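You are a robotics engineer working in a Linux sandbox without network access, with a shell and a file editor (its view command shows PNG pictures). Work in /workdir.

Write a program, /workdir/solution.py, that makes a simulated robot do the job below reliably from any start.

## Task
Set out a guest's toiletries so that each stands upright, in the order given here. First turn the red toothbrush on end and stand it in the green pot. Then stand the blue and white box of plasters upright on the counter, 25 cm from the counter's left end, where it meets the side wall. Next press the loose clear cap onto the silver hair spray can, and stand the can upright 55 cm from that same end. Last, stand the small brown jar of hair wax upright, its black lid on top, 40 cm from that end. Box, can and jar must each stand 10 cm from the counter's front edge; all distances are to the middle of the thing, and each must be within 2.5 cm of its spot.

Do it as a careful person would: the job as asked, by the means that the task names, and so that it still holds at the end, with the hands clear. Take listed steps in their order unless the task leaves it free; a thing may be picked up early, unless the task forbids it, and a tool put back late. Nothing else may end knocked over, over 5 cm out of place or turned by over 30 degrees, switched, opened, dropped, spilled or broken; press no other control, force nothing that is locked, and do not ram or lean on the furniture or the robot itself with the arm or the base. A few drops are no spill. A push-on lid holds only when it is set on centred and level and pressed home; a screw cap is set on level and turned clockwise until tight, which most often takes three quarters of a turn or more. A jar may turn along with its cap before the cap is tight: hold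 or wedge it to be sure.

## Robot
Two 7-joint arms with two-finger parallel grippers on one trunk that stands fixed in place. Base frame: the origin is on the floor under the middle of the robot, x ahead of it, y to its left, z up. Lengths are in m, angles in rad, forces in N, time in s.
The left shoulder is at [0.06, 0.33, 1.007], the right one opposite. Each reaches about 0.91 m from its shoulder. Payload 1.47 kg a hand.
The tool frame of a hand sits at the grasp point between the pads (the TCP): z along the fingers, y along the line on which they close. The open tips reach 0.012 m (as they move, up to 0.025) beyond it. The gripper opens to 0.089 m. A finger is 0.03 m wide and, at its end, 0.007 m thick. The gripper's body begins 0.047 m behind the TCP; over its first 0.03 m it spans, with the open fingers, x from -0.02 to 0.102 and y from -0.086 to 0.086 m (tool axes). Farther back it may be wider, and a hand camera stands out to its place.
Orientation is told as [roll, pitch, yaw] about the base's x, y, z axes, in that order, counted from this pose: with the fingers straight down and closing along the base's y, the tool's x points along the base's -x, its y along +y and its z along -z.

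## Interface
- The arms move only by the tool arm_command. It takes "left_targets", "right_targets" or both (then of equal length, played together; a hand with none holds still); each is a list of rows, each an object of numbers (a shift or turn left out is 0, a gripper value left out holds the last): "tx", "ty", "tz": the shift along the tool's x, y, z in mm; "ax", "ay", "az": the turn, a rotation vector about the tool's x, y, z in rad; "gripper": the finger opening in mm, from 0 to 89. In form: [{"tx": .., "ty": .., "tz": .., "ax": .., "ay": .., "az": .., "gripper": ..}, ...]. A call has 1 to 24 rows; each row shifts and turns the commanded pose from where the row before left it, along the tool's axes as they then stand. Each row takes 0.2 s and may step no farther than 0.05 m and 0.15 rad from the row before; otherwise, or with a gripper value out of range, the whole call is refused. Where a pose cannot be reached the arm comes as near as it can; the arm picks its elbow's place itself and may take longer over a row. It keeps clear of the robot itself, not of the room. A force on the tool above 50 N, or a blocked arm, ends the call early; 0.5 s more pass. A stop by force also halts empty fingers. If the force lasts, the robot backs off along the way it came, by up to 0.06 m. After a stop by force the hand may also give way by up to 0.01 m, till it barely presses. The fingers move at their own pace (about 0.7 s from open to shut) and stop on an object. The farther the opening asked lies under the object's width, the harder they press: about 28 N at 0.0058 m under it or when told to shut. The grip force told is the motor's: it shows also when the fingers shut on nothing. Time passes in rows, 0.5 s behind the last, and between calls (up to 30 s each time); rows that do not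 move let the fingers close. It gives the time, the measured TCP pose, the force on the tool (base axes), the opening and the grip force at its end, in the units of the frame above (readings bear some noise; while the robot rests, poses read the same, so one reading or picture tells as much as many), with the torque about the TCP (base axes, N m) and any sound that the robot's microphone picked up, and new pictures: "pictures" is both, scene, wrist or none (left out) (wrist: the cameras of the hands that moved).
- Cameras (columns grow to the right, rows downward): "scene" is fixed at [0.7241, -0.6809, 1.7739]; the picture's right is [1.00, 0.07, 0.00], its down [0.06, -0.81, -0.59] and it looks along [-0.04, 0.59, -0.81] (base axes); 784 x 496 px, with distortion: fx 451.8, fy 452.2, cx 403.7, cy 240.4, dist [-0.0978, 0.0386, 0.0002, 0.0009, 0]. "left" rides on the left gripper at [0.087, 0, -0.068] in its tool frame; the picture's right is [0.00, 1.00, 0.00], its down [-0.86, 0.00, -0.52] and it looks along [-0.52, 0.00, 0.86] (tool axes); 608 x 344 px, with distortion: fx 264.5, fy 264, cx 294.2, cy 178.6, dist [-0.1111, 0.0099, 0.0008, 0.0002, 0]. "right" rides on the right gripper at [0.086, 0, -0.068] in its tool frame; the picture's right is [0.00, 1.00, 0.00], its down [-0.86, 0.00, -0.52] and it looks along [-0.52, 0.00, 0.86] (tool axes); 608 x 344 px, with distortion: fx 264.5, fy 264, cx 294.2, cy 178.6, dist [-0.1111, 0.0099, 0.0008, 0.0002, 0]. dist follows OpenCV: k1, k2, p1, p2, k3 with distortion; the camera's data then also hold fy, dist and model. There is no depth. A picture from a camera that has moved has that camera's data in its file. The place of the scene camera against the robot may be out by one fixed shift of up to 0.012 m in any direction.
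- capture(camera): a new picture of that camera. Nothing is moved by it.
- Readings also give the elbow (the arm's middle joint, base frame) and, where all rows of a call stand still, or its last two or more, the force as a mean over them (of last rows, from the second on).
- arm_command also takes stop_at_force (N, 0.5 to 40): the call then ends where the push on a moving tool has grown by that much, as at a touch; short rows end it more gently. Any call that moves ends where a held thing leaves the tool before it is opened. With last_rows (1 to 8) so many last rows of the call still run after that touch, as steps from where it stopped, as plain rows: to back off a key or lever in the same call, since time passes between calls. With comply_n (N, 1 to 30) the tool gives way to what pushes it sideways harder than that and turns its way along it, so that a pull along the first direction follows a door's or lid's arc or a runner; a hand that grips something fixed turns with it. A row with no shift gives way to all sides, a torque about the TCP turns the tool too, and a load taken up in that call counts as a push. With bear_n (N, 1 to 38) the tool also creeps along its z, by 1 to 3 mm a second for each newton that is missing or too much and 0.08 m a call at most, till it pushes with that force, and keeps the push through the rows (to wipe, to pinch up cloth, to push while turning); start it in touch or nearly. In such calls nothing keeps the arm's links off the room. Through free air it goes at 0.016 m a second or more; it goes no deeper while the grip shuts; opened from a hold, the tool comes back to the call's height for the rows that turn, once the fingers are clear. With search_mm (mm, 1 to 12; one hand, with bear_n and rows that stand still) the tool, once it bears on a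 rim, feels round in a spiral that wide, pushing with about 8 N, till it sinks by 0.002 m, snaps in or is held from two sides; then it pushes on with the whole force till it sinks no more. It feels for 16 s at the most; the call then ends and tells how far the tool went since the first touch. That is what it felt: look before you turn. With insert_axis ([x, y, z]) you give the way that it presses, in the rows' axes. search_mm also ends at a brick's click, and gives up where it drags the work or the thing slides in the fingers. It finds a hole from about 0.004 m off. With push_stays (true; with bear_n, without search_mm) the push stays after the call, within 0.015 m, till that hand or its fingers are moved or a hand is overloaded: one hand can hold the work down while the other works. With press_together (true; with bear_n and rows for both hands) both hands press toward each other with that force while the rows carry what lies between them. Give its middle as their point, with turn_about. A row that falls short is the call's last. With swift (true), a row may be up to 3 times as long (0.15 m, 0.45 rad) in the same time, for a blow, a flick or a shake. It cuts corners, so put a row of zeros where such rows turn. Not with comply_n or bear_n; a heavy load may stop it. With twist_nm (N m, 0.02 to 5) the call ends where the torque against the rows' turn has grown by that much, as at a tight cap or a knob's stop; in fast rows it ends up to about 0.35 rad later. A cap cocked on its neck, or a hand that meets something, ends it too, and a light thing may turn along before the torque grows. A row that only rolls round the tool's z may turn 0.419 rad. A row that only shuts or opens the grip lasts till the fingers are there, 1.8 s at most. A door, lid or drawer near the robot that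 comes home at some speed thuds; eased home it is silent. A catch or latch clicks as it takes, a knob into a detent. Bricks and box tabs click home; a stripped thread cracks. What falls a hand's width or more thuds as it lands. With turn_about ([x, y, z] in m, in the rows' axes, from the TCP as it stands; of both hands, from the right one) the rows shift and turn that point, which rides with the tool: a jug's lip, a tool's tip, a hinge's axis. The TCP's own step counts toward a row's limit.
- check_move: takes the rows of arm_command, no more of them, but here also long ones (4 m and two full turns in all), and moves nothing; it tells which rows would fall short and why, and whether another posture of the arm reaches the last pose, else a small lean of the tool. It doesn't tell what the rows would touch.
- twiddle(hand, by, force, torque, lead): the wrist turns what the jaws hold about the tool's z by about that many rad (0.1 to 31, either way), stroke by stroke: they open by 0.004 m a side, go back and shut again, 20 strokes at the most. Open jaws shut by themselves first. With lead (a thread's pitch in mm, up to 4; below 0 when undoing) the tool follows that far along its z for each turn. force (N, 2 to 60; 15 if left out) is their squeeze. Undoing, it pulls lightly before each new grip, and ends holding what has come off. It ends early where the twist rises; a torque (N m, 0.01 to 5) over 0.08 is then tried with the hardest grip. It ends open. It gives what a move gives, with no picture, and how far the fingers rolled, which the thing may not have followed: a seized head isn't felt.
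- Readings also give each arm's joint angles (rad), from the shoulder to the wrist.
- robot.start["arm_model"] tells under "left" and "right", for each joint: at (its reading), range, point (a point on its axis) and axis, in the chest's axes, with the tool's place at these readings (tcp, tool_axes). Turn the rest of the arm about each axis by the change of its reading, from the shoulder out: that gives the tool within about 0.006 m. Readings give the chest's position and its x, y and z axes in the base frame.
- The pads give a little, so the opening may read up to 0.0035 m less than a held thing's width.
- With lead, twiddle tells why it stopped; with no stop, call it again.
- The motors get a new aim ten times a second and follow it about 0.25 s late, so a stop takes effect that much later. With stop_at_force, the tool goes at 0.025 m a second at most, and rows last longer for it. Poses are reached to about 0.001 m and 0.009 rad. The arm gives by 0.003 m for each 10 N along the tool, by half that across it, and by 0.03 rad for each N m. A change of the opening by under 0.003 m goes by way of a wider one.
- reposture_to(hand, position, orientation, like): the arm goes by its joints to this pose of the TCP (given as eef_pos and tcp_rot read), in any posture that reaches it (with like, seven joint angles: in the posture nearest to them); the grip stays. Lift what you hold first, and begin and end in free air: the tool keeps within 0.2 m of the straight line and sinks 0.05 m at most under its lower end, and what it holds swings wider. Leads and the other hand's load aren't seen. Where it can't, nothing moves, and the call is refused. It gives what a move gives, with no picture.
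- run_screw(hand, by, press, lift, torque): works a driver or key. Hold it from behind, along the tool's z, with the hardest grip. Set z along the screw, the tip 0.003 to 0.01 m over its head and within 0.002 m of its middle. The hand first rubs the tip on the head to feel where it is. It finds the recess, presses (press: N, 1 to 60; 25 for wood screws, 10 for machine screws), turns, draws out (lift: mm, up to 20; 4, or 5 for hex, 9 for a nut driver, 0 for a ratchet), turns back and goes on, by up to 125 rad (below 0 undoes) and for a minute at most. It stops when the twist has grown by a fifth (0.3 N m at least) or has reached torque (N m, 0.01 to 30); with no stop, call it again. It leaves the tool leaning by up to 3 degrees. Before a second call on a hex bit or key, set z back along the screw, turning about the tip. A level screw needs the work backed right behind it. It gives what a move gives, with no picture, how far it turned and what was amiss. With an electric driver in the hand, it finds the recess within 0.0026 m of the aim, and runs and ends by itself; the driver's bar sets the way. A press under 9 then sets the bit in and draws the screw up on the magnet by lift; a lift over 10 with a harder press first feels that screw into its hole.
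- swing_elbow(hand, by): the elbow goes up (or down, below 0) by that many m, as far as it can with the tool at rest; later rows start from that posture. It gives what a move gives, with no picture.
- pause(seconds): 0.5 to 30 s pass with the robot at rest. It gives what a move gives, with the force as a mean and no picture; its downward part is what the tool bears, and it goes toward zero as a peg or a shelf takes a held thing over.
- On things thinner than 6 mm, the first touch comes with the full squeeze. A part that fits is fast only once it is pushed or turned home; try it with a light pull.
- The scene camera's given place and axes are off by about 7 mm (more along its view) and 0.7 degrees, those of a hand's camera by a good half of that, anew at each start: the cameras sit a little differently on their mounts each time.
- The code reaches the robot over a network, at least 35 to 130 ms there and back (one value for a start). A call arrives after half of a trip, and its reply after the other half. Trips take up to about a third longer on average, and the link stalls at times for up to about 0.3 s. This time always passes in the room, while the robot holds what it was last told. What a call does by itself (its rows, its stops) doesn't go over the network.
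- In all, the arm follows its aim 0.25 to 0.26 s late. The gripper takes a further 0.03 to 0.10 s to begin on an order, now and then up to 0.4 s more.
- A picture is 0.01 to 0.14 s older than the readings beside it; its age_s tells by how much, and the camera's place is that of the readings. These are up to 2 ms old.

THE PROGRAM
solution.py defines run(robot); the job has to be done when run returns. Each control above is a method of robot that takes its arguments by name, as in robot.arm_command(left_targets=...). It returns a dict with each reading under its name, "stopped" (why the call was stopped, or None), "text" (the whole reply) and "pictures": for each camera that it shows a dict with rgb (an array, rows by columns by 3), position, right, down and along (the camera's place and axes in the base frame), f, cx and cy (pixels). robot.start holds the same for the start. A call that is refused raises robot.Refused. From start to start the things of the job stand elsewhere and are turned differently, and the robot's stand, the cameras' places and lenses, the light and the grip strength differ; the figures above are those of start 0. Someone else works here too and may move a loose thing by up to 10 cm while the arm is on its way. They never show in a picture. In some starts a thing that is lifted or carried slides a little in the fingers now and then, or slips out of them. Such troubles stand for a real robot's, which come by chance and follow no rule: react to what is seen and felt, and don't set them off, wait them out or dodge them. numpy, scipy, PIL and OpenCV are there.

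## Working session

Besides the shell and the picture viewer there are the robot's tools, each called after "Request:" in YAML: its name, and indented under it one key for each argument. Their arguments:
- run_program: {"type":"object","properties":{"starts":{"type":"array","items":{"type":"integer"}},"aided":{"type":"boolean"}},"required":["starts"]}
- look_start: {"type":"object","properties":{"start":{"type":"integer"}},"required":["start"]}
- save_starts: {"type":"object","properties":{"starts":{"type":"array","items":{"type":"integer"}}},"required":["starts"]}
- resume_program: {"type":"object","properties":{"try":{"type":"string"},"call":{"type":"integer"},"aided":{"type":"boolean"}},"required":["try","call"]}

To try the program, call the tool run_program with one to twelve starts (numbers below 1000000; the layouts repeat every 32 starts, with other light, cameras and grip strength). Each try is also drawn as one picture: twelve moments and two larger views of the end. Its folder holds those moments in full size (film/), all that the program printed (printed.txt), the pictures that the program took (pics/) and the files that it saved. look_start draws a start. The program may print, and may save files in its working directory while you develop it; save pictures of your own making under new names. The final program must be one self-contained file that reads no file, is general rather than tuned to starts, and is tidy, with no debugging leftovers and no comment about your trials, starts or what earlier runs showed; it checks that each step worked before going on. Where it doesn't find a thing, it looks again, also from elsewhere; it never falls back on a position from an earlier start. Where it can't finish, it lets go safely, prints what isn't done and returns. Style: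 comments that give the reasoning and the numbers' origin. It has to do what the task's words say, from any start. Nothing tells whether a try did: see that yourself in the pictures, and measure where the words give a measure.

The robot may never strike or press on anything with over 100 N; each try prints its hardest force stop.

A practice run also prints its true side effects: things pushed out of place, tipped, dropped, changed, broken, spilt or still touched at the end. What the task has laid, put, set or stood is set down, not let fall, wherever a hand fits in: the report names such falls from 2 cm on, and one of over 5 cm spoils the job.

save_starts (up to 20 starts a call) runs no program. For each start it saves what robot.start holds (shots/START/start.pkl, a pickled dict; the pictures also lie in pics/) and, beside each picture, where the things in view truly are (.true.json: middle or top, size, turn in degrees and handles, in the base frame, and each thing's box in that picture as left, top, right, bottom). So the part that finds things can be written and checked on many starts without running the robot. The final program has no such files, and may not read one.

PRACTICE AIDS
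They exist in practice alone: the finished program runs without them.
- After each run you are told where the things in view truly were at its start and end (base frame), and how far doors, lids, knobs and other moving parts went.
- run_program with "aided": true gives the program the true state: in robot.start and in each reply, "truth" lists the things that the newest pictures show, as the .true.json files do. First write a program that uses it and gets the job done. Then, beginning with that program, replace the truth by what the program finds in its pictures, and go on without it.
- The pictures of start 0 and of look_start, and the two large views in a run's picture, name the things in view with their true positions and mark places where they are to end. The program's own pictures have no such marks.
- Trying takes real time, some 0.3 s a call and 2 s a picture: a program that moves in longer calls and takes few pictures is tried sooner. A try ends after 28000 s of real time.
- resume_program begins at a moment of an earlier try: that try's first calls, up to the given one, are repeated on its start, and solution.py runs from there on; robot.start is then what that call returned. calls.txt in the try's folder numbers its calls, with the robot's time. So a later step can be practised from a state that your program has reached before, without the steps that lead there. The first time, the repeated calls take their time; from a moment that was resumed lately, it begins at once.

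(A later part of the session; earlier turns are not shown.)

Request:
run_program:
  starts: [3048,3049,3050,3051,3052,3053,3054,3055,48211,120457,377702,861934]

```text
start 3048: the program ran to its end; ended at 248 s after 128 calls; force stops 0; side effects: none; picture: runs/056_start3048/film.png
truly, at the start (base frame, m): toothbrush middle [0.448, -0.154, 0.824], turned 24.0 degrees; toothbrush pot top [0.543, -0.419, 0.822], turned 127.0 degrees; box of plasters middle [0.542, 0.31, 0.868], turned -40.0 degrees; short counter top [0.765, 0.17, 0.816], turned -90.0 degrees; hair spray can middle [0.41, 0.073, 0.91], turned 25.0 degrees; hair wax tin middle [0.58, 0.08, 0.85], turned -90.0 degrees; spray button middle [0.41, 0.073, 1.013], slid to -0.0 (shut 0.0, open 0.003); wax tin lid middle [0.58, 0.08, 0.88], turned -90.0 degrees; hair spray cap middle [0.58, 0.18, 0.846], turned -90.0 degrees
truly, at the end (base frame, m): toothbrush middle [0.556, -0.433, 0.905], turned -53.0 degrees; toothbrush pot top [0.543, -0.419, 0.822], turned 127.0 degrees; box of plasters middle [0.481, 0.232, 0.868], turned -90.0 degrees; short counter top [0.765, 0.17, 0.816], turned -90.0 degrees; hair spray can middle [0.479, -0.071, 0.91], turned 40.0 degrees; hair wax tin middle [0.481, 0.08, 0.85], turned -90.0 degrees; spray button middle [0.479, -0.071, 1.013], slid to -0.0 (shut 0.0, open 0.003); hair spray cap middle [0.479, -0.071, 0.997], turned 31.0 degrees; wax tin lid middle [0.481, 0.08, 0.88], turned -90.0 degrees; toothbrush pot middle [0.543, -0.419, 0.866], turned 127.0 degrees; nail brush middle [0.73, 0.08, 0.833], turned -5.0 degrees; sponge middle [0.73, -0.03, 0.832]
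truly, parts that move: spray button slides from 0 (shut) to 3 (open) mm: -0 at the start, -0 to -0 on the way, -0 at the end; top towel drawer slides from 0 (shut) to 400 (open) mm: 0 at the start, 0 to 0 on the way, 0 at the end; left cupboard door turns from 0 (shut) to 95 (open) degrees: 0 at the start, 0 to 0 on the way, 0 at the end; soap pump slides from 0 (shut) to 15 (open) mm: -0 at the start, -0 to -0 on the way, -0 at the end; second towel drawer slides from 0 (shut) to 400 (open) mm: 0 at the start, 0 to 0 on the way, 0 at the end
Done: the toothbrush stands in the pot, and box, capped can and jar stand on their spots.

start 3049: the program ran to its end; ended at 259 s after 135 calls; force stops 0; side effects: none; picture: runs/056_start3049/film.png
truly, at the start (base frame, m): toothbrush middle [0.498, -0.327, 0.824], turned -74.0 degrees; toothbrush pot top [0.613, -0.361, 0.822], turned -141.0 degrees; box of plasters middle [0.482, 0.391, 0.868], turned -40.0 degrees; short counter top [0.815, 0.17, 0.816], turned -90.0 degrees; hair spray can middle [0.606, -0.11, 0.91], turned -179.0 degrees; hair wax tin middle [0.63, 0.08, 0.85], turned -90.0 degrees; spray button middle [0.606, -0.11, 1.013], slid to -0.0 (shut 0.0, open 0.003); wax tin lid middle [0.63, 0.08, 0.88], turned -90.0 degrees; hair spray cap middle [0.63, 0.18, 0.846], turned -90.0 degrees
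truly, at the end (base frame, m): toothbrush middle [0.624, -0.385, 0.916], turned -61.0 degrees; toothbrush pot top [0.613, -0.361, 0.822], turned -141.0 degrees; box of plasters middle [0.531, 0.229, 0.868], turned -150.0 degrees; short counter top [0.815, 0.17, 0.816], turned -90.0 degrees; hair spray can middle [0.531, -0.07, 0.91], turned -149.0 degrees; hair wax tin middle [0.531, 0.081, 0.85], turned -60.0 degrees; spray button middle [0.531, -0.07, 1.013], slid to -0.0 (shut 0.0, open 0.003); hair spray cap middle [0.531, -0.07, 0.997], turned -150.0 degrees; wax tin lid middle [0.531, 0.081, 0.88], turned -60.0 degrees; nail brush middle [0.78, 0.08, 0.833], turned -5.0 degrees; sponge middle [0.78, -0.03, 0.832]; toothbrush pot middle [0.613, -0.361, 0.866], turned -141.0 degrees
truly, parts that move: spray button slides from 0 (shut) to 3 (open) mm: -0 at the start, -0 to -0 on the way, -0 at the end; left cupboard door turns from 0 (shut) to 95 (open) degrees: 0 at the start, 0 to 0 on the way, 0 at the end; soap pump slides from 0 (shut) to 15 (open) mm: -0 at the start, -0 to -0 on the way, -0 at the end; top towel drawer slides from 0 (shut) to 400 (open) mm: 0 at the start, 0 to 0 on the way, 0 at the end; second towel drawer slides from 0 (shut) to 400 (open) mm: 0 at the start, 0 to 0 on the way, 0 at the end
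Starting anew, as the brush has moved.
Done: the toothbrush stands in the pot, and box, capped can and jar stand on their spots.

start 3050: the program ran to its end; ended at 240 s after 128 calls; force stops 0; side effects: none; picture: runs/056_start3050/film.png
truly, at the start (base frame, m): toothbrush middle [0.421, -0.072, 0.824], turned 91.0 degrees; toothbrush pot top [0.556, -0.305, 0.822], turned -171.0 degrees; box of plasters middle [0.454, 0.41, 0.868], turned -40.0 degrees; short counter top [0.765, 0.27, 0.816], turned -90.0 degrees; hair spray can middle [0.621, -0.022, 0.91], turned 98.0 degrees; hair wax tin middle [0.58, 0.18, 0.85], turned -90.0 degrees; spray button middle [0.621, -0.022, 1.013], slid to -0.0 (shut 0.0, open 0.003); toothbrush pot middle [0.556, -0.305, 0.866], turned -171.0 degrees; wax tin lid middle [0.58, 0.18, 0.88], turned -90.0 degrees; hair spray cap middle [0.58, 0.28, 0.846], turned -90.0 degrees
truly, at the end (base frame, m): toothbrush middle [0.558, -0.279, 0.916], turned 91.0 degrees; toothbrush pot top [0.556, -0.305, 0.822], turned -171.0 degrees; box of plasters middle [0.483, 0.33, 0.868], turned -90.0 degrees; short counter top [0.765, 0.27, 0.816], turned -90.0 degrees; hair spray can middle [0.482, 0.025, 0.91], turned -172.0 degrees; hair wax tin middle [0.483, 0.177, 0.85], turned -90.0 degrees; spray button middle [0.482, 0.025, 1.013], slid to -0.0 (shut 0.0, open 0.003); hair spray cap middle [0.482, 0.025, 0.997], turned -163.0 degrees; wax tin lid middle [0.483, 0.177, 0.88], turned -90.0 degrees; nail brush middle [0.73, 0.18, 0.833], turned -5.0 degrees; toothbrush pot middle [0.556, -0.305, 0.866], turned -171.0 degrees; sponge middle [0.73, 0.07, 0.832]
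truly, parts that move: spray button slides from 0 (shut) to 3 (open) mm: -0 at the start, -0 to -0 on the way, -0 at the end; top towel drawer slides from 0 (shut) to 400 (open) mm: 0 at the start, 0 to 0 on the way, 0 at the end; left cupboard door turns from 0 (shut) to 95 (open) degrees: 0 at the start, 0 to 0 on the way, 0 at the end; second towel drawer slides from 0 (shut) to 400 (open) mm: 0 at the start, 0 to 0 on the way, 0 at the end; soap pump slides from 0 (shut) to 15 (open) mm: -0 at the start, -0 to -0 on the way, -0 at the end
Done: the toothbrush stands in the pot, and box, capped can and jar stand on their spots.

start 3051: the program ran to its end; ended at 235 s after 124 calls; force stops 0; side effects: none; picture: runs/056_start3051/film.png
truly, at the start (base frame, m): toothbrush middle [0.583, -0.316, 0.824], turned 121.0 degrees; toothbrush pot top [0.54, -0.142, 0.822], turned 129.0 degrees; box of plasters middle [0.481, 0.218, 0.868], turned -40.0 degrees; short counter top [0.765, 0.27, 0.816], turned -90.0 degrees; hair spray can middle [0.49, 0.115, 0.91], turned 143.0 degrees; hair wax tin middle [0.58, 0.18, 0.85], turned -90.0 degrees; spray button middle [0.49, 0.115, 1.013], slid to -0.0 (shut 0.0, open 0.003); toothbrush pot middle [0.54, -0.142, 0.866], turned 129.0 degrees; wax tin lid middle [0.58, 0.18, 0.88], turned -90.0 degrees; hair spray cap middle [0.58, 0.28, 0.846], turned -90.0 degrees
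truly, at the end (base frame, m): toothbrush middle [0.535, -0.116, 0.916], turned 106.0 degrees; toothbrush pot top [0.54, -0.142, 0.822], turned 129.0 degrees; box of plasters middle [0.483, 0.332, 0.868], turned -90.0 degrees; short counter top [0.765, 0.27, 0.816], turned -90.0 degrees; hair spray can middle [0.481, 0.032, 0.91], turned -112.0 degrees; hair wax tin middle [0.482, 0.182, 0.85], turned -90.0 degrees; spray button middle [0.481, 0.032, 1.013], slid to -0.0 (shut 0.0, open 0.003); hair spray cap middle [0.481, 0.032, 0.997], turned -90.0 degrees; wax tin lid middle [0.482, 0.182, 0.88], turned -90.0 degrees; nail brush middle [0.73, 0.18, 0.833], turned -5.0 degrees; sponge middle [0.73, 0.07, 0.832]; toothbrush pot middle [0.54, -0.142, 0.866], turned 129.0 degrees
truly, parts that move: spray button slides from 0 (shut) to 3 (open) mm: -0 at the start, -0 to -0 on the way, -0 at the end; drain stopper slides from 0 (shut) to 11 (open) mm: -0 at the start, -0 to -0 on the way, -0 at the end; soap pump slides from 0 (shut) to 15 (open) mm: -0 at the start, -0 to -0 on the way, -0 at the end; left cupboard door turns from 0 (shut) to 95 (open) degrees: 0 at the start, 0 to 0 on the way, 0 at the end; top towel drawer slides from 0 (shut) to 400 (open) mm: 0 at the start, 0 to 0 on the way, 0 at the end; second towel drawer slides from 0 (shut) to 400 (open) mm: 0 at the start, 0 to 0 on the way, 0 at the end
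Done: the toothbrush stands in the pot, and box, capped can and jar stand on their spots.

start 3052: the program ran to its end; ended at 232 s after 128 calls; force stops 0; side effects: none; picture: runs/056_start3052/film.png
truly, at the start (base frame, m): toothbrush middle [0.498, -0.113, 0.824], turned 94.0 degrees; toothbrush pot top [0.636, -0.237, 0.822], turned -62.0 degrees; box of plasters middle [0.651, 0.391, 0.868], turned -40.0 degrees; short counter top [0.815, 0.27, 0.816], turned -90.0 degrees; hair spray can middle [0.54, 0.025, 0.91], turned 93.0 degrees; hair wax tin middle [0.63, 0.18, 0.85], turned -90.0 degrees; spray button middle [0.54, 0.025, 1.013], slid to -0.0 (shut 0.0, open 0.003); wax tin lid middle [0.63, 0.18, 0.88], turned -90.0 degrees; toothbrush pot middle [0.636, -0.237, 0.866], turned -62.0 degrees; hair spray cap middle [0.63, 0.28, 0.846], turned -90.0 degrees
truly, at the end (base frame, m): toothbrush middle [0.659, -0.226, 0.916], turned 31.0 degrees; toothbrush pot top [0.636, -0.237, 0.822], turned -62.0 degrees; box of plasters middle [0.53, 0.335, 0.868], turned -90.0 degrees; short counter top [0.815, 0.27, 0.816], turned -90.0 degrees; hair spray can middle [0.531, 0.031, 0.91], turned 168.0 degrees; hair wax tin middle [0.529, 0.181, 0.85], turned -75.0 degrees; spray button middle [0.531, 0.031, 1.013], slid to -0.0 (shut 0.0, open 0.003); hair spray cap middle [0.531, 0.031, 0.997], turned -105.0 degrees; wax tin lid middle [0.529, 0.181, 0.88], turned -75.0 degrees; nail brush middle [0.78, 0.18, 0.833], turned -5.0 degrees; sponge middle [0.78, 0.07, 0.832]
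truly, parts that move: spray button slides from 0 (shut) to 3 (open) mm: -0 at the start, -0 to -0 on the way, -0 at the end; left cupboard door turns from 0 (shut) to 95 (open) degrees: 0 at the start, 0 to 0 on the way, 0 at the end; top towel drawer slides from 0 (shut) to 400 (open) mm: 0 at the start, 0 to 0 on the way, 0 at the end; soap pump slides from 0 (shut) to 15 (open) mm: -0 at the start, -0 to -0 on the way, -0 at the end; second towel drawer slides from 0 (shut) to 400 (open) mm: 0 at the start, 0 to 0 on the way, 0 at the end
Done: the toothbrush stands in the pot, and box, capped can and jar stand on their spots.

start 3053: the program ran to its end; ended at 263 s after 142 calls; force stops 0; side effects: none; picture: runs/056_start3053/film.png
truly, at the start (base frame, m): toothbrush middle [0.438, -0.424, 0.824], turned 96.0 degrees; toothbrush pot top [0.607, -0.209, 0.822], turned -28.0 degrees; box of plasters middle [0.565, 0.319, 0.868], turned -40.0 degrees; short counter top [0.765, 0.22, 0.816], turned -90.0 degrees; hair spray can middle [0.446, 0.07, 0.91], turned -54.0 degrees; hair wax tin middle [0.58, 0.13, 0.85], turned -90.0 degrees; spray button middle [0.446, 0.07, 1.013], slid to -0.0 (shut 0.0, open 0.003); wax tin lid middle [0.58, 0.13, 0.88], turned -90.0 degrees; toothbrush pot middle [0.607, -0.209, 0.866], turned -28.0 degrees; hair spray cap middle [0.58, 0.23, 0.846], turned -90.0 degrees
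truly, at the end (base frame, m): toothbrush middle [0.614, -0.184, 0.916], turned 68.0 degrees; toothbrush pot top [0.607, -0.209, 0.822], turned -28.0 degrees; box of plasters middle [0.481, 0.281, 0.868], turned -90.0 degrees; short counter top [0.765, 0.22, 0.816], turned -90.0 degrees; hair spray can middle [0.48, -0.024, 0.91], turned -24.0 degrees; hair wax tin middle [0.48, 0.128, 0.85], turned -75.0 degrees; spray button middle [0.48, -0.024, 1.013], slid to -0.0 (shut 0.0, open 0.003); hair spray cap middle [0.48, -0.024, 0.997], turned -150.0 degrees; wax tin lid middle [0.48, 0.128, 0.88], turned -75.0 degrees; nail brush middle [0.73, 0.13, 0.833], turned -5.0 degrees; sponge middle [0.73, 0.02, 0.832]
truly, parts that move: spray button slides from 0 (shut) to 3 (open) mm: -0 at the start, -0 to -0 on the way, -0 at the end; left cupboard door turns from 0 (shut) to 95 (open) degrees: 0 at the start, 0 to 0 on the way, 0 at the end; drain stopper slides from 0 (shut) to 11 (open) mm: -0 at the start, -0 to -0 on the way, -0 at the end; soap pump slides from 0 (shut) to 15 (open) mm: -0 at the start, -0 to -0 on the way, -0 at the end; top towel drawer slides from 0 (shut) to 400 (open) mm: 0 at the start, 0 to 0 on the way, 0 at the end; second towel drawer slides from 0 (shut) to 400 (open) mm: 0 at the start, 0 to 0 on the way, 0 at the end
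Starting anew, as the brush has moved.
Starting anew, as the brush has moved.
Done: the toothbrush stands in the pot, and box, capped can and jar stand on their spots.

start 3054: the program ran to its end; ended at 242 s after 136 calls; force stops 0; side effects: none; picture: runs/056_start3054/film.png
truly, at the start (base frame, m): toothbrush middle [0.378, -0.376, 0.824], turned -52.0 degrees; toothbrush pot top [0.517, -0.213, 0.822], turned -175.0 degrees; box of plasters middle [0.356, 0.326, 0.868], turned -40.0 degrees; short counter top [0.715, 0.22, 0.816], turned -90.0 degrees; hair spray can middle [0.386, -0.037, 0.91], turned 55.0 degrees; hair wax tin middle [0.53, 0.13, 0.85], turned -90.0 degrees; spray button middle [0.386, -0.037, 1.013], slid to -0.0 (shut 0.0, open 0.003); toothbrush pot middle [0.517, -0.213, 0.866], turned -175.0 degrees; wax tin lid middle [0.53, 0.13, 0.88], turned -90.0 degrees; hair spray cap middle [0.53, 0.23, 0.846], turned -90.0 degrees
truly, at the end (base frame, m): toothbrush middle [0.505, -0.19, 0.917], turned 118.0 degrees; toothbrush pot top [0.517, -0.213, 0.822], turned -175.0 degrees; box of plasters middle [0.431, 0.285, 0.868], turned -90.0 degrees; short counter top [0.715, 0.22, 0.816], turned -90.0 degrees; hair spray can middle [0.428, -0.016, 0.91], turned 56.0 degrees; hair wax tin middle [0.431, 0.134, 0.85], turned -90.0 degrees; spray button middle [0.428, -0.016, 1.013], slid to -0.0 (shut 0.0, open 0.003); hair spray cap middle [0.428, -0.016, 0.997], turned -179.0 degrees; wax tin lid middle [0.431, 0.134, 0.88], turned -90.0 degrees; nail brush middle [0.68, 0.13, 0.833], turned -5.0 degrees; sponge middle [0.68, 0.02, 0.832]; toothbrush pot middle [0.517, -0.213, 0.866], turned -175.0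 degrees
truly, parts that move: spray button slides from 0 (shut) to 3 (open) mm: -0 at the start, -0 to -0 on the way, -0 at the end; soap pump slides from 0 (shut) to 15 (open) mm: -0 at the start, -0 to -0 on the way, -0 at the end; spray bottle trigger turns from 0 (shut) to 20 (open) degrees: -0 at the start, -0 to -0 on the way, -0 at the end; top towel drawer slides from 0 (shut) to 400 (open) mm: 0 at the start, 0 to 0 on the way, 0 at the end; second towel drawer slides from 0 (shut) to 400 (open) mm: 0 at the start, 0 to 0 on the way, 0 at the end
Starting anew, as the brush has moved.
Done: the toothbrush stands in the pot, and box, capped can and jar stand on their spots.

start 3055: the program ran to its end; ended at 234 s after 127 calls; force stops 0; side effects: none; picture: runs/056_start3055/film.png
truly, at the start (base frame, m): toothbrush middle [0.552, -0.143, 0.824], turned -152.0 degrees; toothbrush pot top [0.516, -0.31, 0.822], turned -89.0 degrees; box of plasters middle [0.45, 0.177, 0.868], turned -40.0 degrees; short counter top [0.765, 0.22, 0.816], turned -90.0 degrees; hair spray can middle [0.497, 0.071, 0.91], turned -19.0 degrees; hair wax tin middle [0.58, 0.13, 0.85], turned -90.0 degrees; spray button middle [0.497, 0.071, 1.013], slid to -0.0 (shut 0.0, open 0.003); wax tin lid middle [0.58, 0.13, 0.88], turned -90.0 degrees; hair spray cap middle [0.58, 0.23, 0.846], turned -90.0 degrees
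truly, at the end (base frame, m): toothbrush middle [0.536, -0.293, 0.916], turned 48.0 degrees; toothbrush pot top [0.516, -0.31, 0.822], turned -89.0 degrees; box of plasters middle [0.479, 0.29, 0.868], turned -90.0 degrees; short counter top [0.765, 0.22, 0.816], turned -90.0 degrees; hair spray can middle [0.483, -0.016, 0.91], turned 86.0 degrees; hair wax tin middle [0.479, 0.133, 0.85], turned -90.0 degrees; spray button middle [0.483, -0.016, 1.013], slid to -0.0 (shut 0.0, open 0.003); hair spray cap middle [0.483, -0.016, 0.997], turned -75.0 degrees; wax tin lid middle [0.479, 0.133, 0.88], turned -90.0 degrees; toothbrush pot middle [0.516, -0.31, 0.866], turned -89.0 degrees; nail brush middle [0.73, 0.13, 0.833], turned -5.0 degrees; sponge middle [0.73, 0.02, 0.832]
truly, parts that move: spray button slides from 0 (shut) to 3 (open) mm: -0 at the start, -0 to -0 on the way, -0 at the end; left cupboard door turns from 0 (shut) to 95 (open) degrees: 0 at the start, 0 to 0 on the way, 0 at the end; top towel drawer slides from 0 (shut) to 400 (open) mm: 0 at the start, 0 to 0 on the way, 0 at the end; second towel drawer slides from 0 (shut) to 400 (open) mm: 0 at the start, 0 to 0 on the way, 0 at the end
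Done: the toothbrush stands in the pot, and box, capped can and jar stand on their spots.

start 48211: the program ran to its end; ended at 226 s after 128 calls; force stops 0; side effects: none; picture: runs/056_start48211/film.png
truly, at the start (base frame, m): toothbrush middle [0.533, -0.362, 0.824], turned 119.0 degrees; toothbrush pot top [0.595, -0.191, 0.822], turned -157.0 degrees; box of plasters middle [0.54, 0.501, 0.868], turned -40.0 degrees; short counter top [0.765, 0.27, 0.816], turned -90.0 degrees; hair spray can middle [0.527, 0.082, 0.91], turned 70.0 degrees; hair wax tin middle [0.58, 0.18, 0.85], turned -90.0 degrees; spray button middle [0.527, 0.082, 1.013], slid to -0.0 (shut 0.0, open 0.003); toothbrush pot middle [0.595, -0.191, 0.866], turned -157.0 degrees; wax tin lid middle [0.58, 0.18, 0.88], turned -90.0 degrees; hair spray cap middle [0.58, 0.28, 0.846], turned -90.0 degrees
truly, at the end (base frame, m): toothbrush middle [0.585, -0.177, 0.905], turned 115.0 degrees; toothbrush pot top [0.595, -0.191, 0.822], turned -157.0 degrees; box of plasters middle [0.483, 0.326, 0.868], turned -90.0 degrees; short counter top [0.765, 0.27, 0.816], turned -90.0 degrees; hair spray can middle [0.484, 0.03, 0.91], turned 70.0 degrees; hair wax tin middle [0.483, 0.18, 0.85], turned -90.0 degrees; spray button middle [0.484, 0.03, 1.013], slid to -0.0 (shut 0.0, open 0.003); hair spray cap middle [0.484, 0.03, 0.997], turned -179.0 degrees; wax tin lid middle [0.483, 0.18, 0.88], turned -90.0 degrees; nail brush middle [0.73, 0.18, 0.833], turned -5.0 degrees; sponge middle [0.73, 0.07, 0.832]
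truly, parts that move: spray button slides from 0 (shut) to 3 (open) mm: -0 at the start, -0 to -0 on the way, -0 at the end; left cupboard door turns from 0 (shut) to 95 (open) degrees: 0 at the start, 0 to 0 on the way, 0 at the end; drain stopper slides from 0 (shut) to 11 (open) mm: -0 at the start, -0 to -0 on the way, -0 at the end; soap pump slides from 0 (shut) to 15 (open) mm: -0 at the start, -0 to -0 on the way, -0 at the end; top towel drawer slides from 0 (shut) to 400 (open) mm: 0 at the start, 0 to 0 on the way, 0 at the end; second towel drawer slides from 0 (shut) to 400 (open) mm: 0 at the start, 0 to 0 on the way, 0 at the end
Done: the toothbrush stands in the pot, and box, capped can and jar stand on their spots.

start 120457: the program ran to its end; ended at 250 s after 127 calls; force stops 0; side effects: none; picture: runs/056_start120457/film.png
truly, at the start (base frame, m): toothbrush middle [0.498, -0.327, 0.824], turned -74.0 degrees; toothbrush pot top [0.613, -0.361, 0.822], turned -141.0 degrees; box of plasters middle [0.482, 0.391, 0.868], turned -40.0 degrees; short counter top [0.815, 0.17, 0.816], turned -90.0 degrees; hair spray can middle [0.606, -0.11, 0.91], turned -179.0 degrees; hair wax tin middle [0.63, 0.08, 0.85], turned -90.0 degrees; spray button middle [0.606, -0.11, 1.013], slid to -0.0 (shut 0.0, open 0.003); wax tin lid middle [0.63, 0.08, 0.88], turned -90.0 degrees; hair spray cap middle [0.63, 0.18, 0.846], turned -90.0 degrees
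truly, at the end (base frame, m): toothbrush middle [0.633, -0.378, 0.917], turned -38.0 degrees; toothbrush pot top [0.613, -0.361, 0.822], turned -141.0 degrees; box of plasters middle [0.527, 0.233, 0.868], turned -135.0 degrees; short counter top [0.815, 0.17, 0.816], turned -90.0 degrees; hair spray can middle [0.527, -0.068, 0.91], turned -150.0 degrees; hair wax tin middle [0.527, 0.082, 0.85], turned -60.0 degrees; spray button middle [0.527, -0.068, 1.013], slid to -0.0 (shut 0.0, open 0.003); hair spray cap middle [0.527, -0.068, 0.997], turned -155.0 degrees; wax tin lid middle [0.527, 0.082, 0.88], turned -60.0 degrees; nail brush middle [0.78, 0.08, 0.833], turned -5.0 degrees; sponge middle [0.78, -0.03, 0.832]; toothbrush pot middle [0.613, -0.361, 0.866], turned -141.0 degrees
truly, parts that move: spray button slides from 0 (shut) to 3 (open) mm: -0 at the start, -0 to -0 on the way, -0 at the end; left cupboard door turns from 0 (shut) to 95 (open) degrees: 0 at the start, 0 to 0 on the way, 0 at the end; soap pump slides from 0 (shut) to 15 (open) mm: -0 at the start, -0 to -0 on the way, -0 at the end; top towel drawer slides from 0 (shut) to 400 (open) mm: 0 at the start, 0 to 0 on the way, 0 at the end; second towel drawer slides from 0 (shut) to 400 (open) mm: 0 at the start, 0 to 0 on the way, 0 at the end
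Done: the toothbrush stands in the pot, and box, capped can and jar stand on their spots.

start 377702: the program ran to its end; ended at 215 s after 124 calls; force stops 0; side effects: none; picture: runs/056_start377702/film.png
truly, at the start (base frame, m): toothbrush middle [0.386, -0.061, 0.824], turned 63.0 degrees; toothbrush pot top [0.525, -0.042, 0.822], turned 68.0 degrees; box of plasters middle [0.475, 0.381, 0.868], turned -40.0 degrees; short counter top [0.715, 0.27, 0.816], turned -90.0 degrees; hair spray can middle [0.537, 0.052, 0.91], turned 179.0 degrees; hair wax tin middle [0.53, 0.18, 0.85], turned -90.0 degrees; spray button middle [0.537, 0.052, 1.013], slid to -0.0 (shut 0.0, open 0.003); toothbrush pot middle [0.525, -0.042, 0.866], turned 68.0 degrees; hair spray cap middle [0.53, 0.28, 0.846], turned -90.0 degrees; wax tin lid middle [0.53, 0.18, 0.88], turned -90.0 degrees
truly, at the end (base frame, m): toothbrush middle [0.527, -0.076, 0.914], turned -106.0 degrees; toothbrush pot top [0.525, -0.042, 0.822], turned 69.0 degrees; box of plasters middle [0.431, 0.334, 0.868], turned -90.0 degrees; short counter top [0.715, 0.27, 0.816], turned -90.0 degrees; hair spray can middle [0.43, 0.032, 0.91], turned 179.0 degrees; hair wax tin middle [0.432, 0.181, 0.85], turned -75.0 degrees; spray button middle [0.43, 0.032, 1.013], slid to -0.0 (shut 0.0, open 0.003); hair spray cap middle [0.43, 0.032, 0.997], turned -135.0 degrees; wax tin lid middle [0.432, 0.181, 0.88], turned -75.0 degrees; toothbrush pot middle [0.525, -0.042, 0.866], turned 69.0 degrees; nail brush middle [0.68, 0.18, 0.833], turned -5.0 degrees; sponge middle [0.68, 0.07, 0.832]
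truly, parts that move: spray button slides from 0 (shut) to 3 (open) mm: -0 at the start, -0 to -0 on the way, -0 at the end; top towel drawer slides from 0 (shut) to 400 (open) mm: 0 at the start, 0 to 0 on the way, 0 at the end; left cupboard door turns from 0 (shut) to 95 (open) degrees: 0 at the start, 0 to 0 on the way, 0 at the end; soap pump slides from 0 (shut) to 15 (open) mm: -0 at the start, -0 to -0 on the way, -0 at the end; second towel drawer slides from 0 (shut) to 400 (open) mm: 0 at the start, 0 to 0 on the way, 0 at the end
Done: the toothbrush stands in the pot, and box, capped can and jar stand on their spots.

start 861934: the program ran to its end; ended at 233 s after 128 calls; force stops 0; side effects: none; picture: runs/056_start861934/film.png
truly, at the start (base frame, m): toothbrush middle [0.378, -0.376, 0.824], turned -52.0 degrees; toothbrush pot top [0.517, -0.213, 0.822], turned -175.0 degrees; box of plasters middle [0.356, 0.326, 0.868], turned -40.0 degrees; short counter top [0.715, 0.22, 0.816], turned -90.0 degrees; hair spray can middle [0.386, -0.037, 0.91], turned 55.0 degrees; hair wax tin middle [0.53, 0.13, 0.85], turned -90.0 degrees; spray button middle [0.386, -0.037, 1.013], slid to -0.0 (shut 0.0, open 0.003); wax tin lid middle [0.53, 0.13, 0.88], turned -90.0 degrees; toothbrush pot middle [0.517, -0.213, 0.866], turned -175.0 degrees; hair spray cap middle [0.53, 0.23, 0.846], turned -90.0 degrees
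truly, at the end (base frame, m): toothbrush middle [0.509, -0.188, 0.916], turned 98.0 degrees; toothbrush pot top [0.517, -0.213, 0.822], turned -175.0 degrees; box of plasters middle [0.433, 0.278, 0.868], turned -90.0 degrees; short counter top [0.715, 0.22, 0.816], turned -90.0 degrees; hair spray can middle [0.434, -0.022, 0.91], turned 56.0 degrees; hair wax tin middle [0.432, 0.129, 0.85], turned -90.0 degrees; spray button middle [0.434, -0.022, 1.013], slid to -0.0 (shut 0.0, open 0.003); hair spray cap middle [0.434, -0.022, 0.997], turned -179.0 degrees; wax tin lid middle [0.432, 0.129, 0.88], turned -90.0 degrees; nail brush middle [0.68, 0.13, 0.833], turned -5.0 degrees; sponge middle [0.68, 0.02, 0.832]; toothbrush pot middle [0.517, -0.213, 0.866], turned -175.0 degrees
truly, parts that move: spray button slides from 0 (shut) to 3 (open) mm: -0 at the start, -0 to -0 on the way, -0 at the end; left cupboard door turns from 0 (shut) to 95 (open) degrees: 0 at the start, 0 to 0 on the way, 0 at the end; soap pump slides from 0 (shut) to 15 (open) mm: -0 at the start, -0 to -0 on the way, -0 at the end; spray bottle trigger turns from 0 (shut) to 20 (open) degrees: -0 at the start, -0 to -0 on the way, -0 at the end; top towel drawer slides from 0 (shut) to 400 (open) mm: 0 at the start, 0 to 0 on the way, 0 at the end; second towel drawer slides from 0 (shut) to 400 (open) mm: 0 at the start, 0 to 0 on the way, 0 at the end
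Done: the toothbrush stands in the pot, and box, capped can and jar stand on their spots.
```

```bash
cd /workdir; ls dev dev/parts; cat dev/hook_rel.py | head -70; sed -n 1,60p runs/056_start3048/calls.txt | cut -c1-200
```

```text
dev:
build.sh
chan.py
data.py
dry.py
dry_move.py
ed.py
final_v1.py
final_v2.py
final_v3.py
final_v4.py
geo.py
hook_arm.py
hook_blind.py
hook_cap.py
hook_drop.py
hook_rel.py
hook_tow.py
kin_test.py
lg.sh
lib0.py
lib1.py
lib2.py
lv.py
m1.png
m2.png
m3.png
mkset.py
mont.py
mounts.npy
old_job_aided.py
ovl.py
ovl2.py
ovl3.py
ovl4.py
parts
parts_014
parts_016
parts_019
parts_021
parts_033
parts_036
parts_040
parts_043
parts_049
rp.py
set.pkl
spy.py
summ.py
surveys.pkl
sv.py
t1.py
t123.py
t123b.py
t16.py
t8.py
t8b.py
t_arm.py
t_askew.py
t_b.py
t_bias.py
t_c2.py
t_cal.py
t_capfit.py
t_capfit2.py
t_col.py
t_counter.py
t_counter0.py
t_find.py
t_hand.py
t_joint.py
t_lie.py
t_lie2.py
t_lie3.py
t_prof.py
t_rival.py
t_sag.py
t_sag2.py
t_show.py
t_w2.py
t_watch.py
t_way.py
tc.py
tc2.py
tc3.py
vis.py

dev/parts:
10_geometry.py
20_arm.py
30_plan.py
40_view.py
41_shapes.py
50_world.py
60_job.py

def true_brush(j,hand):
    for h in (hand,j.world.other(hand)):
        j.world.robot.capture(camera=h.side)
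        if 'toothbrush' in SPY.log[-1]['fresh']: break
    t=SPY.T['toothbrush']; e,y=np.radians([t['tilt'],t['yaw']])
    return np.array(t['centre']),np.array([np.cos(e)*np.cos(y),np.cos(e)*np.sin(y),np.sin(e)]),t
def pot_brush(j):
    goal=j.into_pot(); hand=j.holder('brush') or j.pick('brush',goal); end=j.carry(hand,goal)
    pot=np.array(SPY.T['toothbrush pot']['centre'][:2]); held=hand.held; width=hand.width
    up=tool_axes(end)@held.up; out=unit(up[:2]); base=np.arctan2(held.up[0],-held.up[2]); sign=np.sign(wrap(end[TILT]-base))
    inner=abs(end[TILT])<np.pi/2
    def pose_for(centre,up,held):
        p=end.copy(); p[HEADING]+=wrap(np.arctan2(up[1],up[0])-np.arctan2(out[1],out[0])); p[TILT]=wrap(base+sign*np.arccos(up[2]))
        p[:3]=centre-tool_axes(p)@held.centre; return p
    res=[]; first=True; side=np.array([-out[1],out[0]])
    for lean,off,lat in CONFIGS:
        u=np.r_[out*np.sin(lean),np.cos(lean)]
        p=pose_for(np.r_[pot+out*off*1e-3+side*lat*1e-3,COUNTER_Z+POT_FLOOR+.095*u[2]],u,held)
        if first: hand.move([raised(p,hand.pose[Z]-p[Z])],.005,.03); first=False
        hand.move([raised(p,.012)],.005,.04); hand.feel(raised(p,-.03),TOUCH)
        c0,u0,t0=true_brush(j,hand)
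        hand.grip(width+.025); hand.load()
        c,u1,t=true_brush(j,hand); pot1=np.array(SPY.T['toothbrush pot']['centre'][:2])
        res.append(f"{off},{lat}:{1e3*(c0[:2]-pot)@out:.0f},{1e3*(c0[:2]-pot)@side:.0f}>{1e3*(c[:2]-pot1)@out:.0f},{1e3*(c[:2]-pot1)@side:.0f} z{1e3*c[2]:.0f}"); pot=pot1
        if c[2]<.912: break
        u1=unit(c-(c0-.095*u))
        hand.move([pose_for(c,u1,held)] if 0 else [hand.pose+np.r_[(c-c0)[:2]*1.36,0,0,0,0]],.005,.05); hand.grip(0)
        if hand.gap<.004: break
        c2,_,_=true_brush(j,hand); u1=unit(c2-(c0-.095*u)); pos,ax=hand.measured()
        upt=ax.T@u1; upt[1]=0; upt=unit(upt); cc=ax.T@(c2-pos)
        held=replace(held,centre=cc,axes=np.c_[np.cross([0,1,0],upt),[0,1,0],upt]); base=np.arctan2(upt[0],-upt[2])
        hand.move([raised(hand.pose,.008)],.004)
    log('RESULT inner',inner,' | '.join(res)); hand.held=None; raise Stuck('test over')
CONFIGS=[(.12,o,l) for o,l in((24,0),(21,0),(24,4),(27,0),(24,-4),(18,0),(20,4),(27,-4),(16,0))]
Job.pot_brush=pot_brush
1 6.5 s arm_command
2 8.0 s arm_command
3 8.1 s capture
4 13.8 s arm_command
5 15.2 s arm_command
6 15.3 s capture
7 17.9 s arm_command
8 18.0 s capture
9 33.3 s arm_command
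10 35.2 s arm_command
11 37.7 s arm_command
12 37.8 s capture
13 38.0 s capture
14 40.8 s arm_command
15 40.9 s capture
16 41.2 s capture
17 43.3 s arm_command
18 46.2 s arm_command
19 46.3 s capture
20 47.7 s arm_command
21 49.1 s arm_command
22 50.0 s arm_command
23 51.0 s arm_command
24 53.4 s arm_command
25 58.9 s arm_command
26 61.6 s arm_command
27 62.4 s arm_command
28 62.5 s capture
29 62.8 s capture
30 66.4 s arm_command
31 67.7 s reposture_to
32 67.8 s capture
33 69.1 s arm_command
34 70.7 s arm_command
35 76.1 s arm_command
36 78.4 s arm_command
37 78.5 s capture
38 79.9 s arm_command
39 82.0 s arm_command
40 84.7 s arm_command
41 90.0 s arm_command
42 91.5 s reposture_to
43 91.6 s capture
44 97.5 s arm_command
45 108.3 s arm_command
46 110.9 s arm_command
47 111.0 s capture
48 111.3 s capture
49 113.5 s arm_command
50 113.6 s capture
51 113.9 s capture
52 115.7 s arm_command
53 119.2 s arm_command
54 119.3 s capture
55 120.5 s arm_command
56 121.7 s arm_command
57 124.8 s arm_command
58 128.5 s arm_command
59 129.3 s arm_command
60 129.4 s capture
```

```bash
cd /workdir; cat dev/build.sh dev/lg.sh; cat dev/spy.py; ls runs/056_start3048 runs/056_start3048/pics | head -60; cat dev/mont.py
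```

```text
#!/bin/bash
# usage: build.sh [dev]
cd /workdir/dev
python - "$@" <<'PY'
import glob,sys
src='\n\n\n'.join(open(f).read().strip('\n') for f in sorted(glob.glob('parts/[1-6]*.py')))+'\n'
if len(sys.argv)>1: src+=open('spy.py').read()+''.join(open(f).read() for f in sys.argv[2:])
compile(src,'solution.py','exec'); open('/workdir/solution.py','w').write(src); print(len(src.splitlines()),'lines')
PY
#!/bin/bash
# lg.sh run from to : log without routine fits
awk -v a=${2:-0} -v b=${3:-9999} '{n=substr($0,2,3)+0; if(n>=a && n<=b) print}' /workdir/runs/$1/log.txt | grep -v "${4:-fit n=1 v=1\|  view }" | sed 's/up \[0.0, 0.0, 1.0\] x \[1.0, 0.0, 0.0\] //; s/ \+/ /g' | cut -c1-210


# ======================= dev wrapper =======================
import time, pickle, os, sys, traceback
NAMES={'brush':'toothbrush','pot':'toothbrush pot','box':'box of plasters','can':'hair spray can','cap':'hair spray cap','jar':'hair wax tin'}
LOG=None; SPY=None
def log(*a):
    print(f'[{SPY.n:3d} {SPY.state["t"]:6.1f}]',*a,file=LOG,flush=True)
class Spy:
    def __init__(s,robot):
        s._r=robot; s.start=robot.start; s.Refused=robot.Refused; s.T={}; s.log=[]; s.state=dict(robot.start); s.note=''; s.n=0; s.job=None; s.events=[]
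    def _take(s,rep):
        s.state.update({k:v for k,v in rep.items() if k not in('pictures','truth','arm_model')})
        for t in rep.get('truth') or []:
            if 'centre' not in t and t['name']=='toothbrush pot': t=dict(t,centre=[t['top'][0],t['top'][1],0.866])
            o=s.T.get(t['name'])
            if o and 'centre' in t and t['name'] in NAMES.values() and np.linalg.norm(np.subtract(o['centre'],t['centre']))>0.004:
                d=[np.linalg.norm(np.subtract(s.state[h+'_eef_pos'],t['centre'])) for h in('left','right')]
                if min(d)>0.16: log(f"  !! {t['name']} moved {o['centre']} -> {t['centre']} tilt {t.get('tilt')} yaw {o.get('yaw')}->{t.get('yaw')} hands {np.round(d,2)}")
            s.T[t['name']]=t
        for c,p in (rep.get('pictures') or {}).items():
            if c=='scene': continue
            p=dict(p); p['png']=cv2.imencode('.png',p.pop('rgb'))[1]
            e=dict(cam=c,pic=p,state=dict(s.state),truth=dict(s.T),fresh=[t['name'] for t in rep.get('truth') or []],note=s.note,n=s.n)
            if s.job:
                w=s.job.world; pk=lambda t:t and (t.name,t.centre.copy(),t.axes.copy())
                e.update(things=[pk(t) for t in w.things.values()],held={h.side:pk(h.held) for h in w.hands},mounts={h.side:h.mount for h in w.hands},counter=w.counter and (w.counter.corner,w.counter.yaw),balls={h.side:h.balls() for h in w.hands})
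            s.log.append(e)
        if s.job and s.job.world.counter and 'short counter' in s.T:
            P,A,_=s.job.world.hands[0].arm.forward(np.array([s.state['left_joint angles']])); a=A[0,3,1]; cl=s.T['short counter']['top'][1]+.31-(P[0,3,1]+.11*a+.048*np.sqrt(1-a*a))
            if cl<.02 and s.n>4: log(f'  !! elbow {cl:.3f}',r2(s.state['left_joint angles']))
            b=A[0,5,1]; cl=s.T['short counter']['top'][1]+.31-(P[0,5,1]+max(.083*b,-.048*b)+.0375*np.sqrt(1-b*b))
            if cl<.015 and s.n>4: log(f'  !! wrist {cl:.3f}',r2(s.state['left_joint angles']))
        if 'leant' in rep['text']: log('  !! leant',[l for l in rep['text'].splitlines() if 'leant' in l])
        if rep.get('stopped') and 'as much as was asked' not in rep['stopped']: log('  !! stop:',rep['stopped'])
        for l in rep['text'].splitlines():
            if l.startswith('heard'): log('  ',l)
    def __getattr__(s,n):
        f=getattr(s._r,n)
        def g(**k):
            rep=f(**k); s.n+=1; s._take(rep); return rep
        return g
def mm(v): return np.round(np.asarray(v)*1000,1).tolist()
def r2(v): return np.round(np.asarray(v,float),2).tolist()
def err(th):
    t=SPY.T.get(NAMES.get('can' if th.name=='capped can' else th.name))
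    if not t: return ''
    return f"err {mm(th.centre-t['centre'])} tilt {t.get('tilt')} yaw {t.get('yaw')}"
def desc(th): return f"{th.name} {mm(th.centre)} up {r2(th.up)} x {r2(th.axes[:,0])} {err(th)}"
def wrap_fn(owner,name,after=None,before=None):
    f=owner[name] if isinstance(owner,dict) else getattr(owner,name)
    def g(*a,**k):
        if before: before(*a,**k)
        t0=time.process_time(); r=f(*a,**k)
        if after: after(r,time.process_time()-t0,*a,**k)
        return r
    if isinstance(owner,dict): owner[name]=g
    else: setattr(owner,name,g)
G=globals()
wrap_fn(G,'fit_on_counter',lambda r,t,v,th,pl,*a:log(f'      fit n={len(pl)} v={len(v)} d={np.linalg.norm(v[-1].position-r[0].centre):.2f} s={r[1]:.2f}',desc(r[0])))
wrap_fn(G,'fit_in_pot',lambda r,t,v,pot:log(f'      inpot s={r[1]:.2f}',desc(r[0])))
wrap_fn(G,'fit_in_hand',lambda r,t,v,held,tool:log(f'    inhand {held.name} shift {mm(r.centre-held.centre)} turn {np.arcsin(np.cross(held.up,r.up)[1]):.3f} | old {err(held.moved(*tool))} | new {err(r.moved(*tool))}'))
wrap_fn(G,'calibrated',lambda r,t,v:log('   calib',mm(r[0]),round(r[1],2)))
wrap_fn(G,'find_counter',lambda r,t,v:log('   counter',mm(r[0].corner),round(r[0].yaw,4),round(r[1],2),'true',SPY.T.get('short counter') and mm(np.add(SPY.T['short counter']['top'][:2],[-.385,.31]))))
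wrap_fn(World,'view',None,lambda w,h,*a:log('    view',h.side,len(SPY.log),r2(h.pose)))
wrap_fn(World,'find_missing',None,lambda w:w.missing and (log('!! find missing',w.missing),SPY.events.append('missing '+','.join(w.missing))))
wrap_fn(World,'travel',lambda r,t,w,h,*a:r or log('!! no travel',h.side))
wrap_fn(Job,'plan_pick',lambda r,t,j,h,n,g,w:log('plan_pick',h.side,n,r[0] and r2(r[0].pose),f'{t:.1f}s'))
wrap_fn(Job,'close_on',lambda r,t,j,h,*a:log('  holding',h.held.name,round(h.gap,4),err(h.held.moved(*h.measured()))))
wrap_fn(Job,'carry',lambda r,t,j,h,*a:log('  carried to',r2(r),round(h.gap,4),f'{t:.1f}s',h.held.name,err(h.held.moved(*h.measured()))))
wrap_fn(Job,'let_go',lambda r,t,j,h,*a:log('  let go',desc(r)))
wrap_fn(Hand,'feel',lambda r,t,h,p,f,*a:log('   feel',f,r,'short of aim',mm(h.measured()[0]-p[:3]),'F',h.read('force').tolist(),'gap',round(h.gap,4)))
_st=Hand.straighten
def _s(h):
    q,n,p=h.joints,SPY.n,h.pose; _st(h)
    if SPY.n>n: log('  straightened',h.side,r2(q),'->',r2(h.joints),mm(h.pose-p))
Hand.straighten=_s
wrap_fn(Hand,'load',lambda r,t,h,*a:log('   load',r))
wrap_fn(Job,'make_way',None,lambda j,n,g:(log('!! make way',n),SPY.events.append('make way '+n)))
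_ti=Trouble.__init__
def _t(self,m): log('!! TROUBLE',m); _ti(self,m)
Trouble.__init__=_t
_ji=Job.__init__
def _j(self,r): _ji(self,r); SPY.job=self
Job.__init__=_j
_run=run
def run(robot):
    global LOG,SPY
    LOG=open('log.txt','w'); SPY=Spy(robot); SPY._take(robot.start)
    try: _run(SPY)
    except Exception: traceback.print_exc(file=LOG); print(traceback.format_exc()[-600:])
    finally:
        if SPY.events: print(SPY.events)
        if SPY.job and SPY.job.world.counter:
            for t in SPY.job.things.values(): log('END',desc(t))
        pickle.dump(SPY.log,open('log.pkl','wb')); LOG.close()
runs/056_start3048:
calls.txt
film
film.png
pics
printed.txt
solution.py

runs/056_start3048/pics:
000_left.json
000_left.png
000_right.json
000_right.png
000_scene.json
000_scene.png
004_right.json
004_right.png
008_left.json
008_left.png
010_left.json
010_left.png
015_right.json
015_right.png
016_left.json
016_left.png
019_right.json
019_right.png
020_left.json
020_left.png
024_right.json
024_right.png
035_right.json
035_right.png
036_left.json
036_left.png
040_left.json
040_left.png
046_left.json
046_left.png
054_right.json
054_right.png
060_left.json
060_left.png
061_right.json
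061_right.png
063_left.json
063_left.png
064_right.json
064_right.png
068_left.json
068_left.png
075_left.json
075_left.png
076_right.json
076_right.png
081_left.json
081_left.png
082_right.json
082_right.png
086_left.json
import sys,cv2,numpy as np
def mont(files,out,cols,scale=1.0,labels=None):
    ims=[cv2.imread(f) if isinstance(f,str) else f for f in files]
    ims=[cv2.resize(i,None,fx=scale,fy=scale,interpolation=cv2.INTER_AREA if scale<1 else cv2.INTER_CUBIC) for i in ims]
    h=max(i.shape[0] for i in ims);w=max(i.shape[1] for i in ims)
    rows=(len(ims)+cols-1)//cols
    M=np.zeros((rows*h,cols*w,3),np.uint8)
    for k,i in enumerate(ims):
        r,c=divmod(k,cols);M[r*h:r*h+i.shape[0],c*w:c*w+i.shape[1]]=i
        if labels: cv2.putText(M,str(labels[k]),(c*w+4,r*h+16),0,0.55,(0,255,255),2)
    cv2.imwrite(out,M)
if __name__=='__main__':
    out=sys.argv[1];cols=int(sys.argv[2]);sc=float(sys.argv[3])
    mont(sys.argv[4:],out,cols,sc,[f.split('/')[-3] if 'shots' in f else f.split('/')[-1] for f in sys.argv[4:]])
```

```bash
cd /workdir; cat > dev/probe.py <<'EOF'
import numpy as np
def show(robot,tag):
    got={}
    for c in ('left','right','scene'):
        r=robot.capture(camera=c)
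        for t in r.get('truth') or []:
            if t['name'].startswith('toothbrush'): got[t['name']]=t
    b=got.get('toothbrush',{}); p=got.get('toothbrush pot',{})
    print(tag,'brush',b.get('centre'),'tilt',b.get('tilt'),'yaw',b.get('yaw'),'pot',p.get('centre') or p.get('top'))
def run(robot):
    s=robot.start
    print({k:s.get(k) for k in('t','right_eef_pos','right_tcp_rot','right_force','right_finger_gap','stopped')})
    show(robot,'now')
EOF
cp dev/probe.py solution.py; sed -n 20,46p runs/056_start48211/calls.txt | tr '\n' ';'
```

```text
20 48.4 s capture;21 49.6 s arm_command;22 51.1 s arm_command;23 51.9 s arm_command;24 52.8 s arm_command;25 54.8 s arm_command;26 60.1 s arm_command;27 60.9 s arm_command;28 61.6 s arm_command;29 61.6 s capture;30 61.8 s capture;31 65.3 s arm_command;32 65.3 s capture;33 66.6 s arm_command;34 68.2 s arm_command;35 73.5 s arm_command;36 75.8 s arm_command;37 75.8 s capture;38 77.2 s arm_command;39 79.1 s arm_command;40 82.1 s arm_command;41 87.3 s arm_command;42 88.7 s reposture_to;43 88.8 s capture;44 94.6 s arm_command;45 97.8 s arm_command;46 102.9 s arm_command;
```

Request:
resume_program:
  try: "056_start3048"
  call: 36
  aided: true

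```text
start 3048: the program ran to its end; ended at 78 s after 3 calls; force stops 0; side effects: toothbrush is still touched; picture: runs/057_start3048/film.png
truly, at the start (base frame, m): toothbrush middle [0.448, -0.154, 0.824], turned 24.0 degrees; toothbrush pot top [0.543, -0.419, 0.822], turned 127.0 degrees; box of plasters middle [0.542, 0.31, 0.868], turned -40.0 degrees; short counter top [0.765, 0.17, 0.816], turned -90.0 degrees; hair spray can middle [0.41, 0.073, 0.91], turned 25.0 degrees; hair wax tin middle [0.58, 0.08, 0.85], turned -90.0 degrees; spray button middle [0.41, 0.073, 1.013], slid to -0.0 (shut 0.0, open 0.003); wax tin lid middle [0.58, 0.08, 0.88], turned -90.0 degrees; hair spray cap middle [0.58, 0.18, 0.846], turned -90.0 degrees
truly, at the end (base frame, m): toothbrush middle [0.544, -0.383, 0.916], turned 89.0 degrees; toothbrush pot top [0.543, -0.419, 0.823], turned 127.0 degrees; box of plasters middle [0.542, 0.31, 0.868], turned -40.0 degrees; short counter top [0.765, 0.17, 0.816], turned -90.0 degrees; hair spray can middle [0.41, 0.073, 0.91], turned 25.0 degrees; hair wax tin middle [0.58, 0.08, 0.85], turned -90.0 degrees; toothbrush pot middle [0.543, -0.418, 0.867], turned 127.0 degrees; spray button middle [0.41, 0.073, 1.013], slid to -0.0 (shut 0.0, open 0.003); sponge middle [0.73, -0.03, 0.832]; wax tin lid middle [0.58, 0.08, 0.88], turned -90.0 degrees
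truly, parts that move: spray button slides from 0 (shut) to 3 (open) mm: -0 at the start, -0 to -0 on the way, -0 at the end; top towel drawer slides from 0 (shut) to 400 (open) mm: 0 at the start, 0 to 0 on the way, 0 at the end; left cupboard door turns from 0 (shut) to 95 (open) degrees: 0 at the start, 0 to 0 on the way, 0 at the end; soap pump slides from 0 (shut) to 15 (open) mm: -0 at the start, -0 to -0 on the way, -0 at the end
{'t': 77.9, 'right_eef_pos': [0.5434, -0.3622, 0.9495], 'right_tcp_rot': [-3.136, 1.445, -1.565], 'right_force': [0.7, -0.4, 0.3], 'right_finger_gap': 0.0094, 'stopped': "stopped in row 9 (right hand): the force on the tool changed by as much as was asked; the commanded pose now lies on the row's line, as far along as the tool got"}
now brush [0.544, -0.383, 0.916] tilt 97 yaw 89.0 pot [0.543, -0.418, 0.867]
```

Request:
resume_program:
  try: "056_start48211"
  call: 36
  aided: true

```text
start 48211: the program ran to its end; ended at 76 s after 3 calls; force stops 0; side effects: toothbrush is still touched; picture: runs/058_start48211/film.png
truly, at the start (base frame, m): toothbrush middle [0.533, -0.362, 0.824], turned 119.0 degrees; toothbrush pot top [0.595, -0.191, 0.822], turned -157.0 degrees; box of plasters middle [0.54, 0.501, 0.868], turned -40.0 degrees; short counter top [0.765, 0.27, 0.816], turned -90.0 degrees; hair spray can middle [0.527, 0.082, 0.91], turned 70.0 degrees; hair wax tin middle [0.58, 0.18, 0.85], turned -90.0 degrees; spray button middle [0.527, 0.082, 1.013], slid to -0.0 (shut 0.0, open 0.003); toothbrush pot middle [0.595, -0.191, 0.866], turned -157.0 degrees; wax tin lid middle [0.58, 0.18, 0.88], turned -90.0 degrees; hair spray cap middle [0.58, 0.28, 0.846], turned -90.0 degrees
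truly, at the end (base frame, m): toothbrush middle [0.596, -0.227, 0.916], turned -95.0 degrees; toothbrush pot top [0.595, -0.191, 0.823], turned -157.0 degrees; box of plasters middle [0.54, 0.501, 0.868], turned -40.0 degrees; short counter top [0.765, 0.27, 0.816], turned -90.0 degrees; hair spray can middle [0.527, 0.082, 0.91], turned 70.0 degrees; hair wax tin middle [0.58, 0.18, 0.85], turned -90.0 degrees; toothbrush pot middle [0.595, -0.192, 0.867], turned -157.0 degrees; spray button middle [0.527, 0.082, 1.013], slid to -0.0 (shut 0.0, open 0.003); wax tin lid middle [0.58, 0.18, 0.88], turned -90.0 degrees; sponge middle [0.73, 0.07, 0.832]; hair spray cap middle [0.58, 0.28, 0.846], turned -90.0 degrees; soap pump middle [0.982, -0.126, 0.959], slid to -0.0 (shut 0.0, open 0.015); hand wash bottle middle [0.989, -0.132, 0.878], turned -90.0 degrees; nail brush middle [0.73, 0.18, 0.833], turned -5.0 degrees; drain stopper middle [0.933, -0.405, 0.708], slid to -0.0 (shut 0.0, open 0.011)
truly, parts that move: spray button slides from 0 (shut) to 3 (open) mm: -0 at the start, -0 to -0 on the way, -0 at the end; left cupboard door turns from 0 (shut) to 95 (open) degrees: 0 at the start, 0 to 0 on the way, 0 at the end; drain stopper slides from 0 (shut) to 11 (open) mm: -0 at the start, -0 to -0 on the way, -0 at the end; soap pump slides from 0 (shut) to 15 (open) mm: -0 at the start, -0 to -0 on the way, -0 at the end
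{'t': 75.8, 'right_eef_pos': [0.5965, -0.2474, 0.9467], 'right_tcp_rot': [3.109, 1.449, 1.538], 'right_force': [1.0, -0.1, 0.3], 'right_finger_gap': 0.0101, 'stopped': "stopped in row 9 (right hand): the force on the tool changed by as much as was asked; the commanded pose now lies on the row's line, as far along as the tool got"}
now brush [0.596, -0.227, 0.916] tilt 97 yaw -95.0 pot [0.595, -0.192, 0.867]
```

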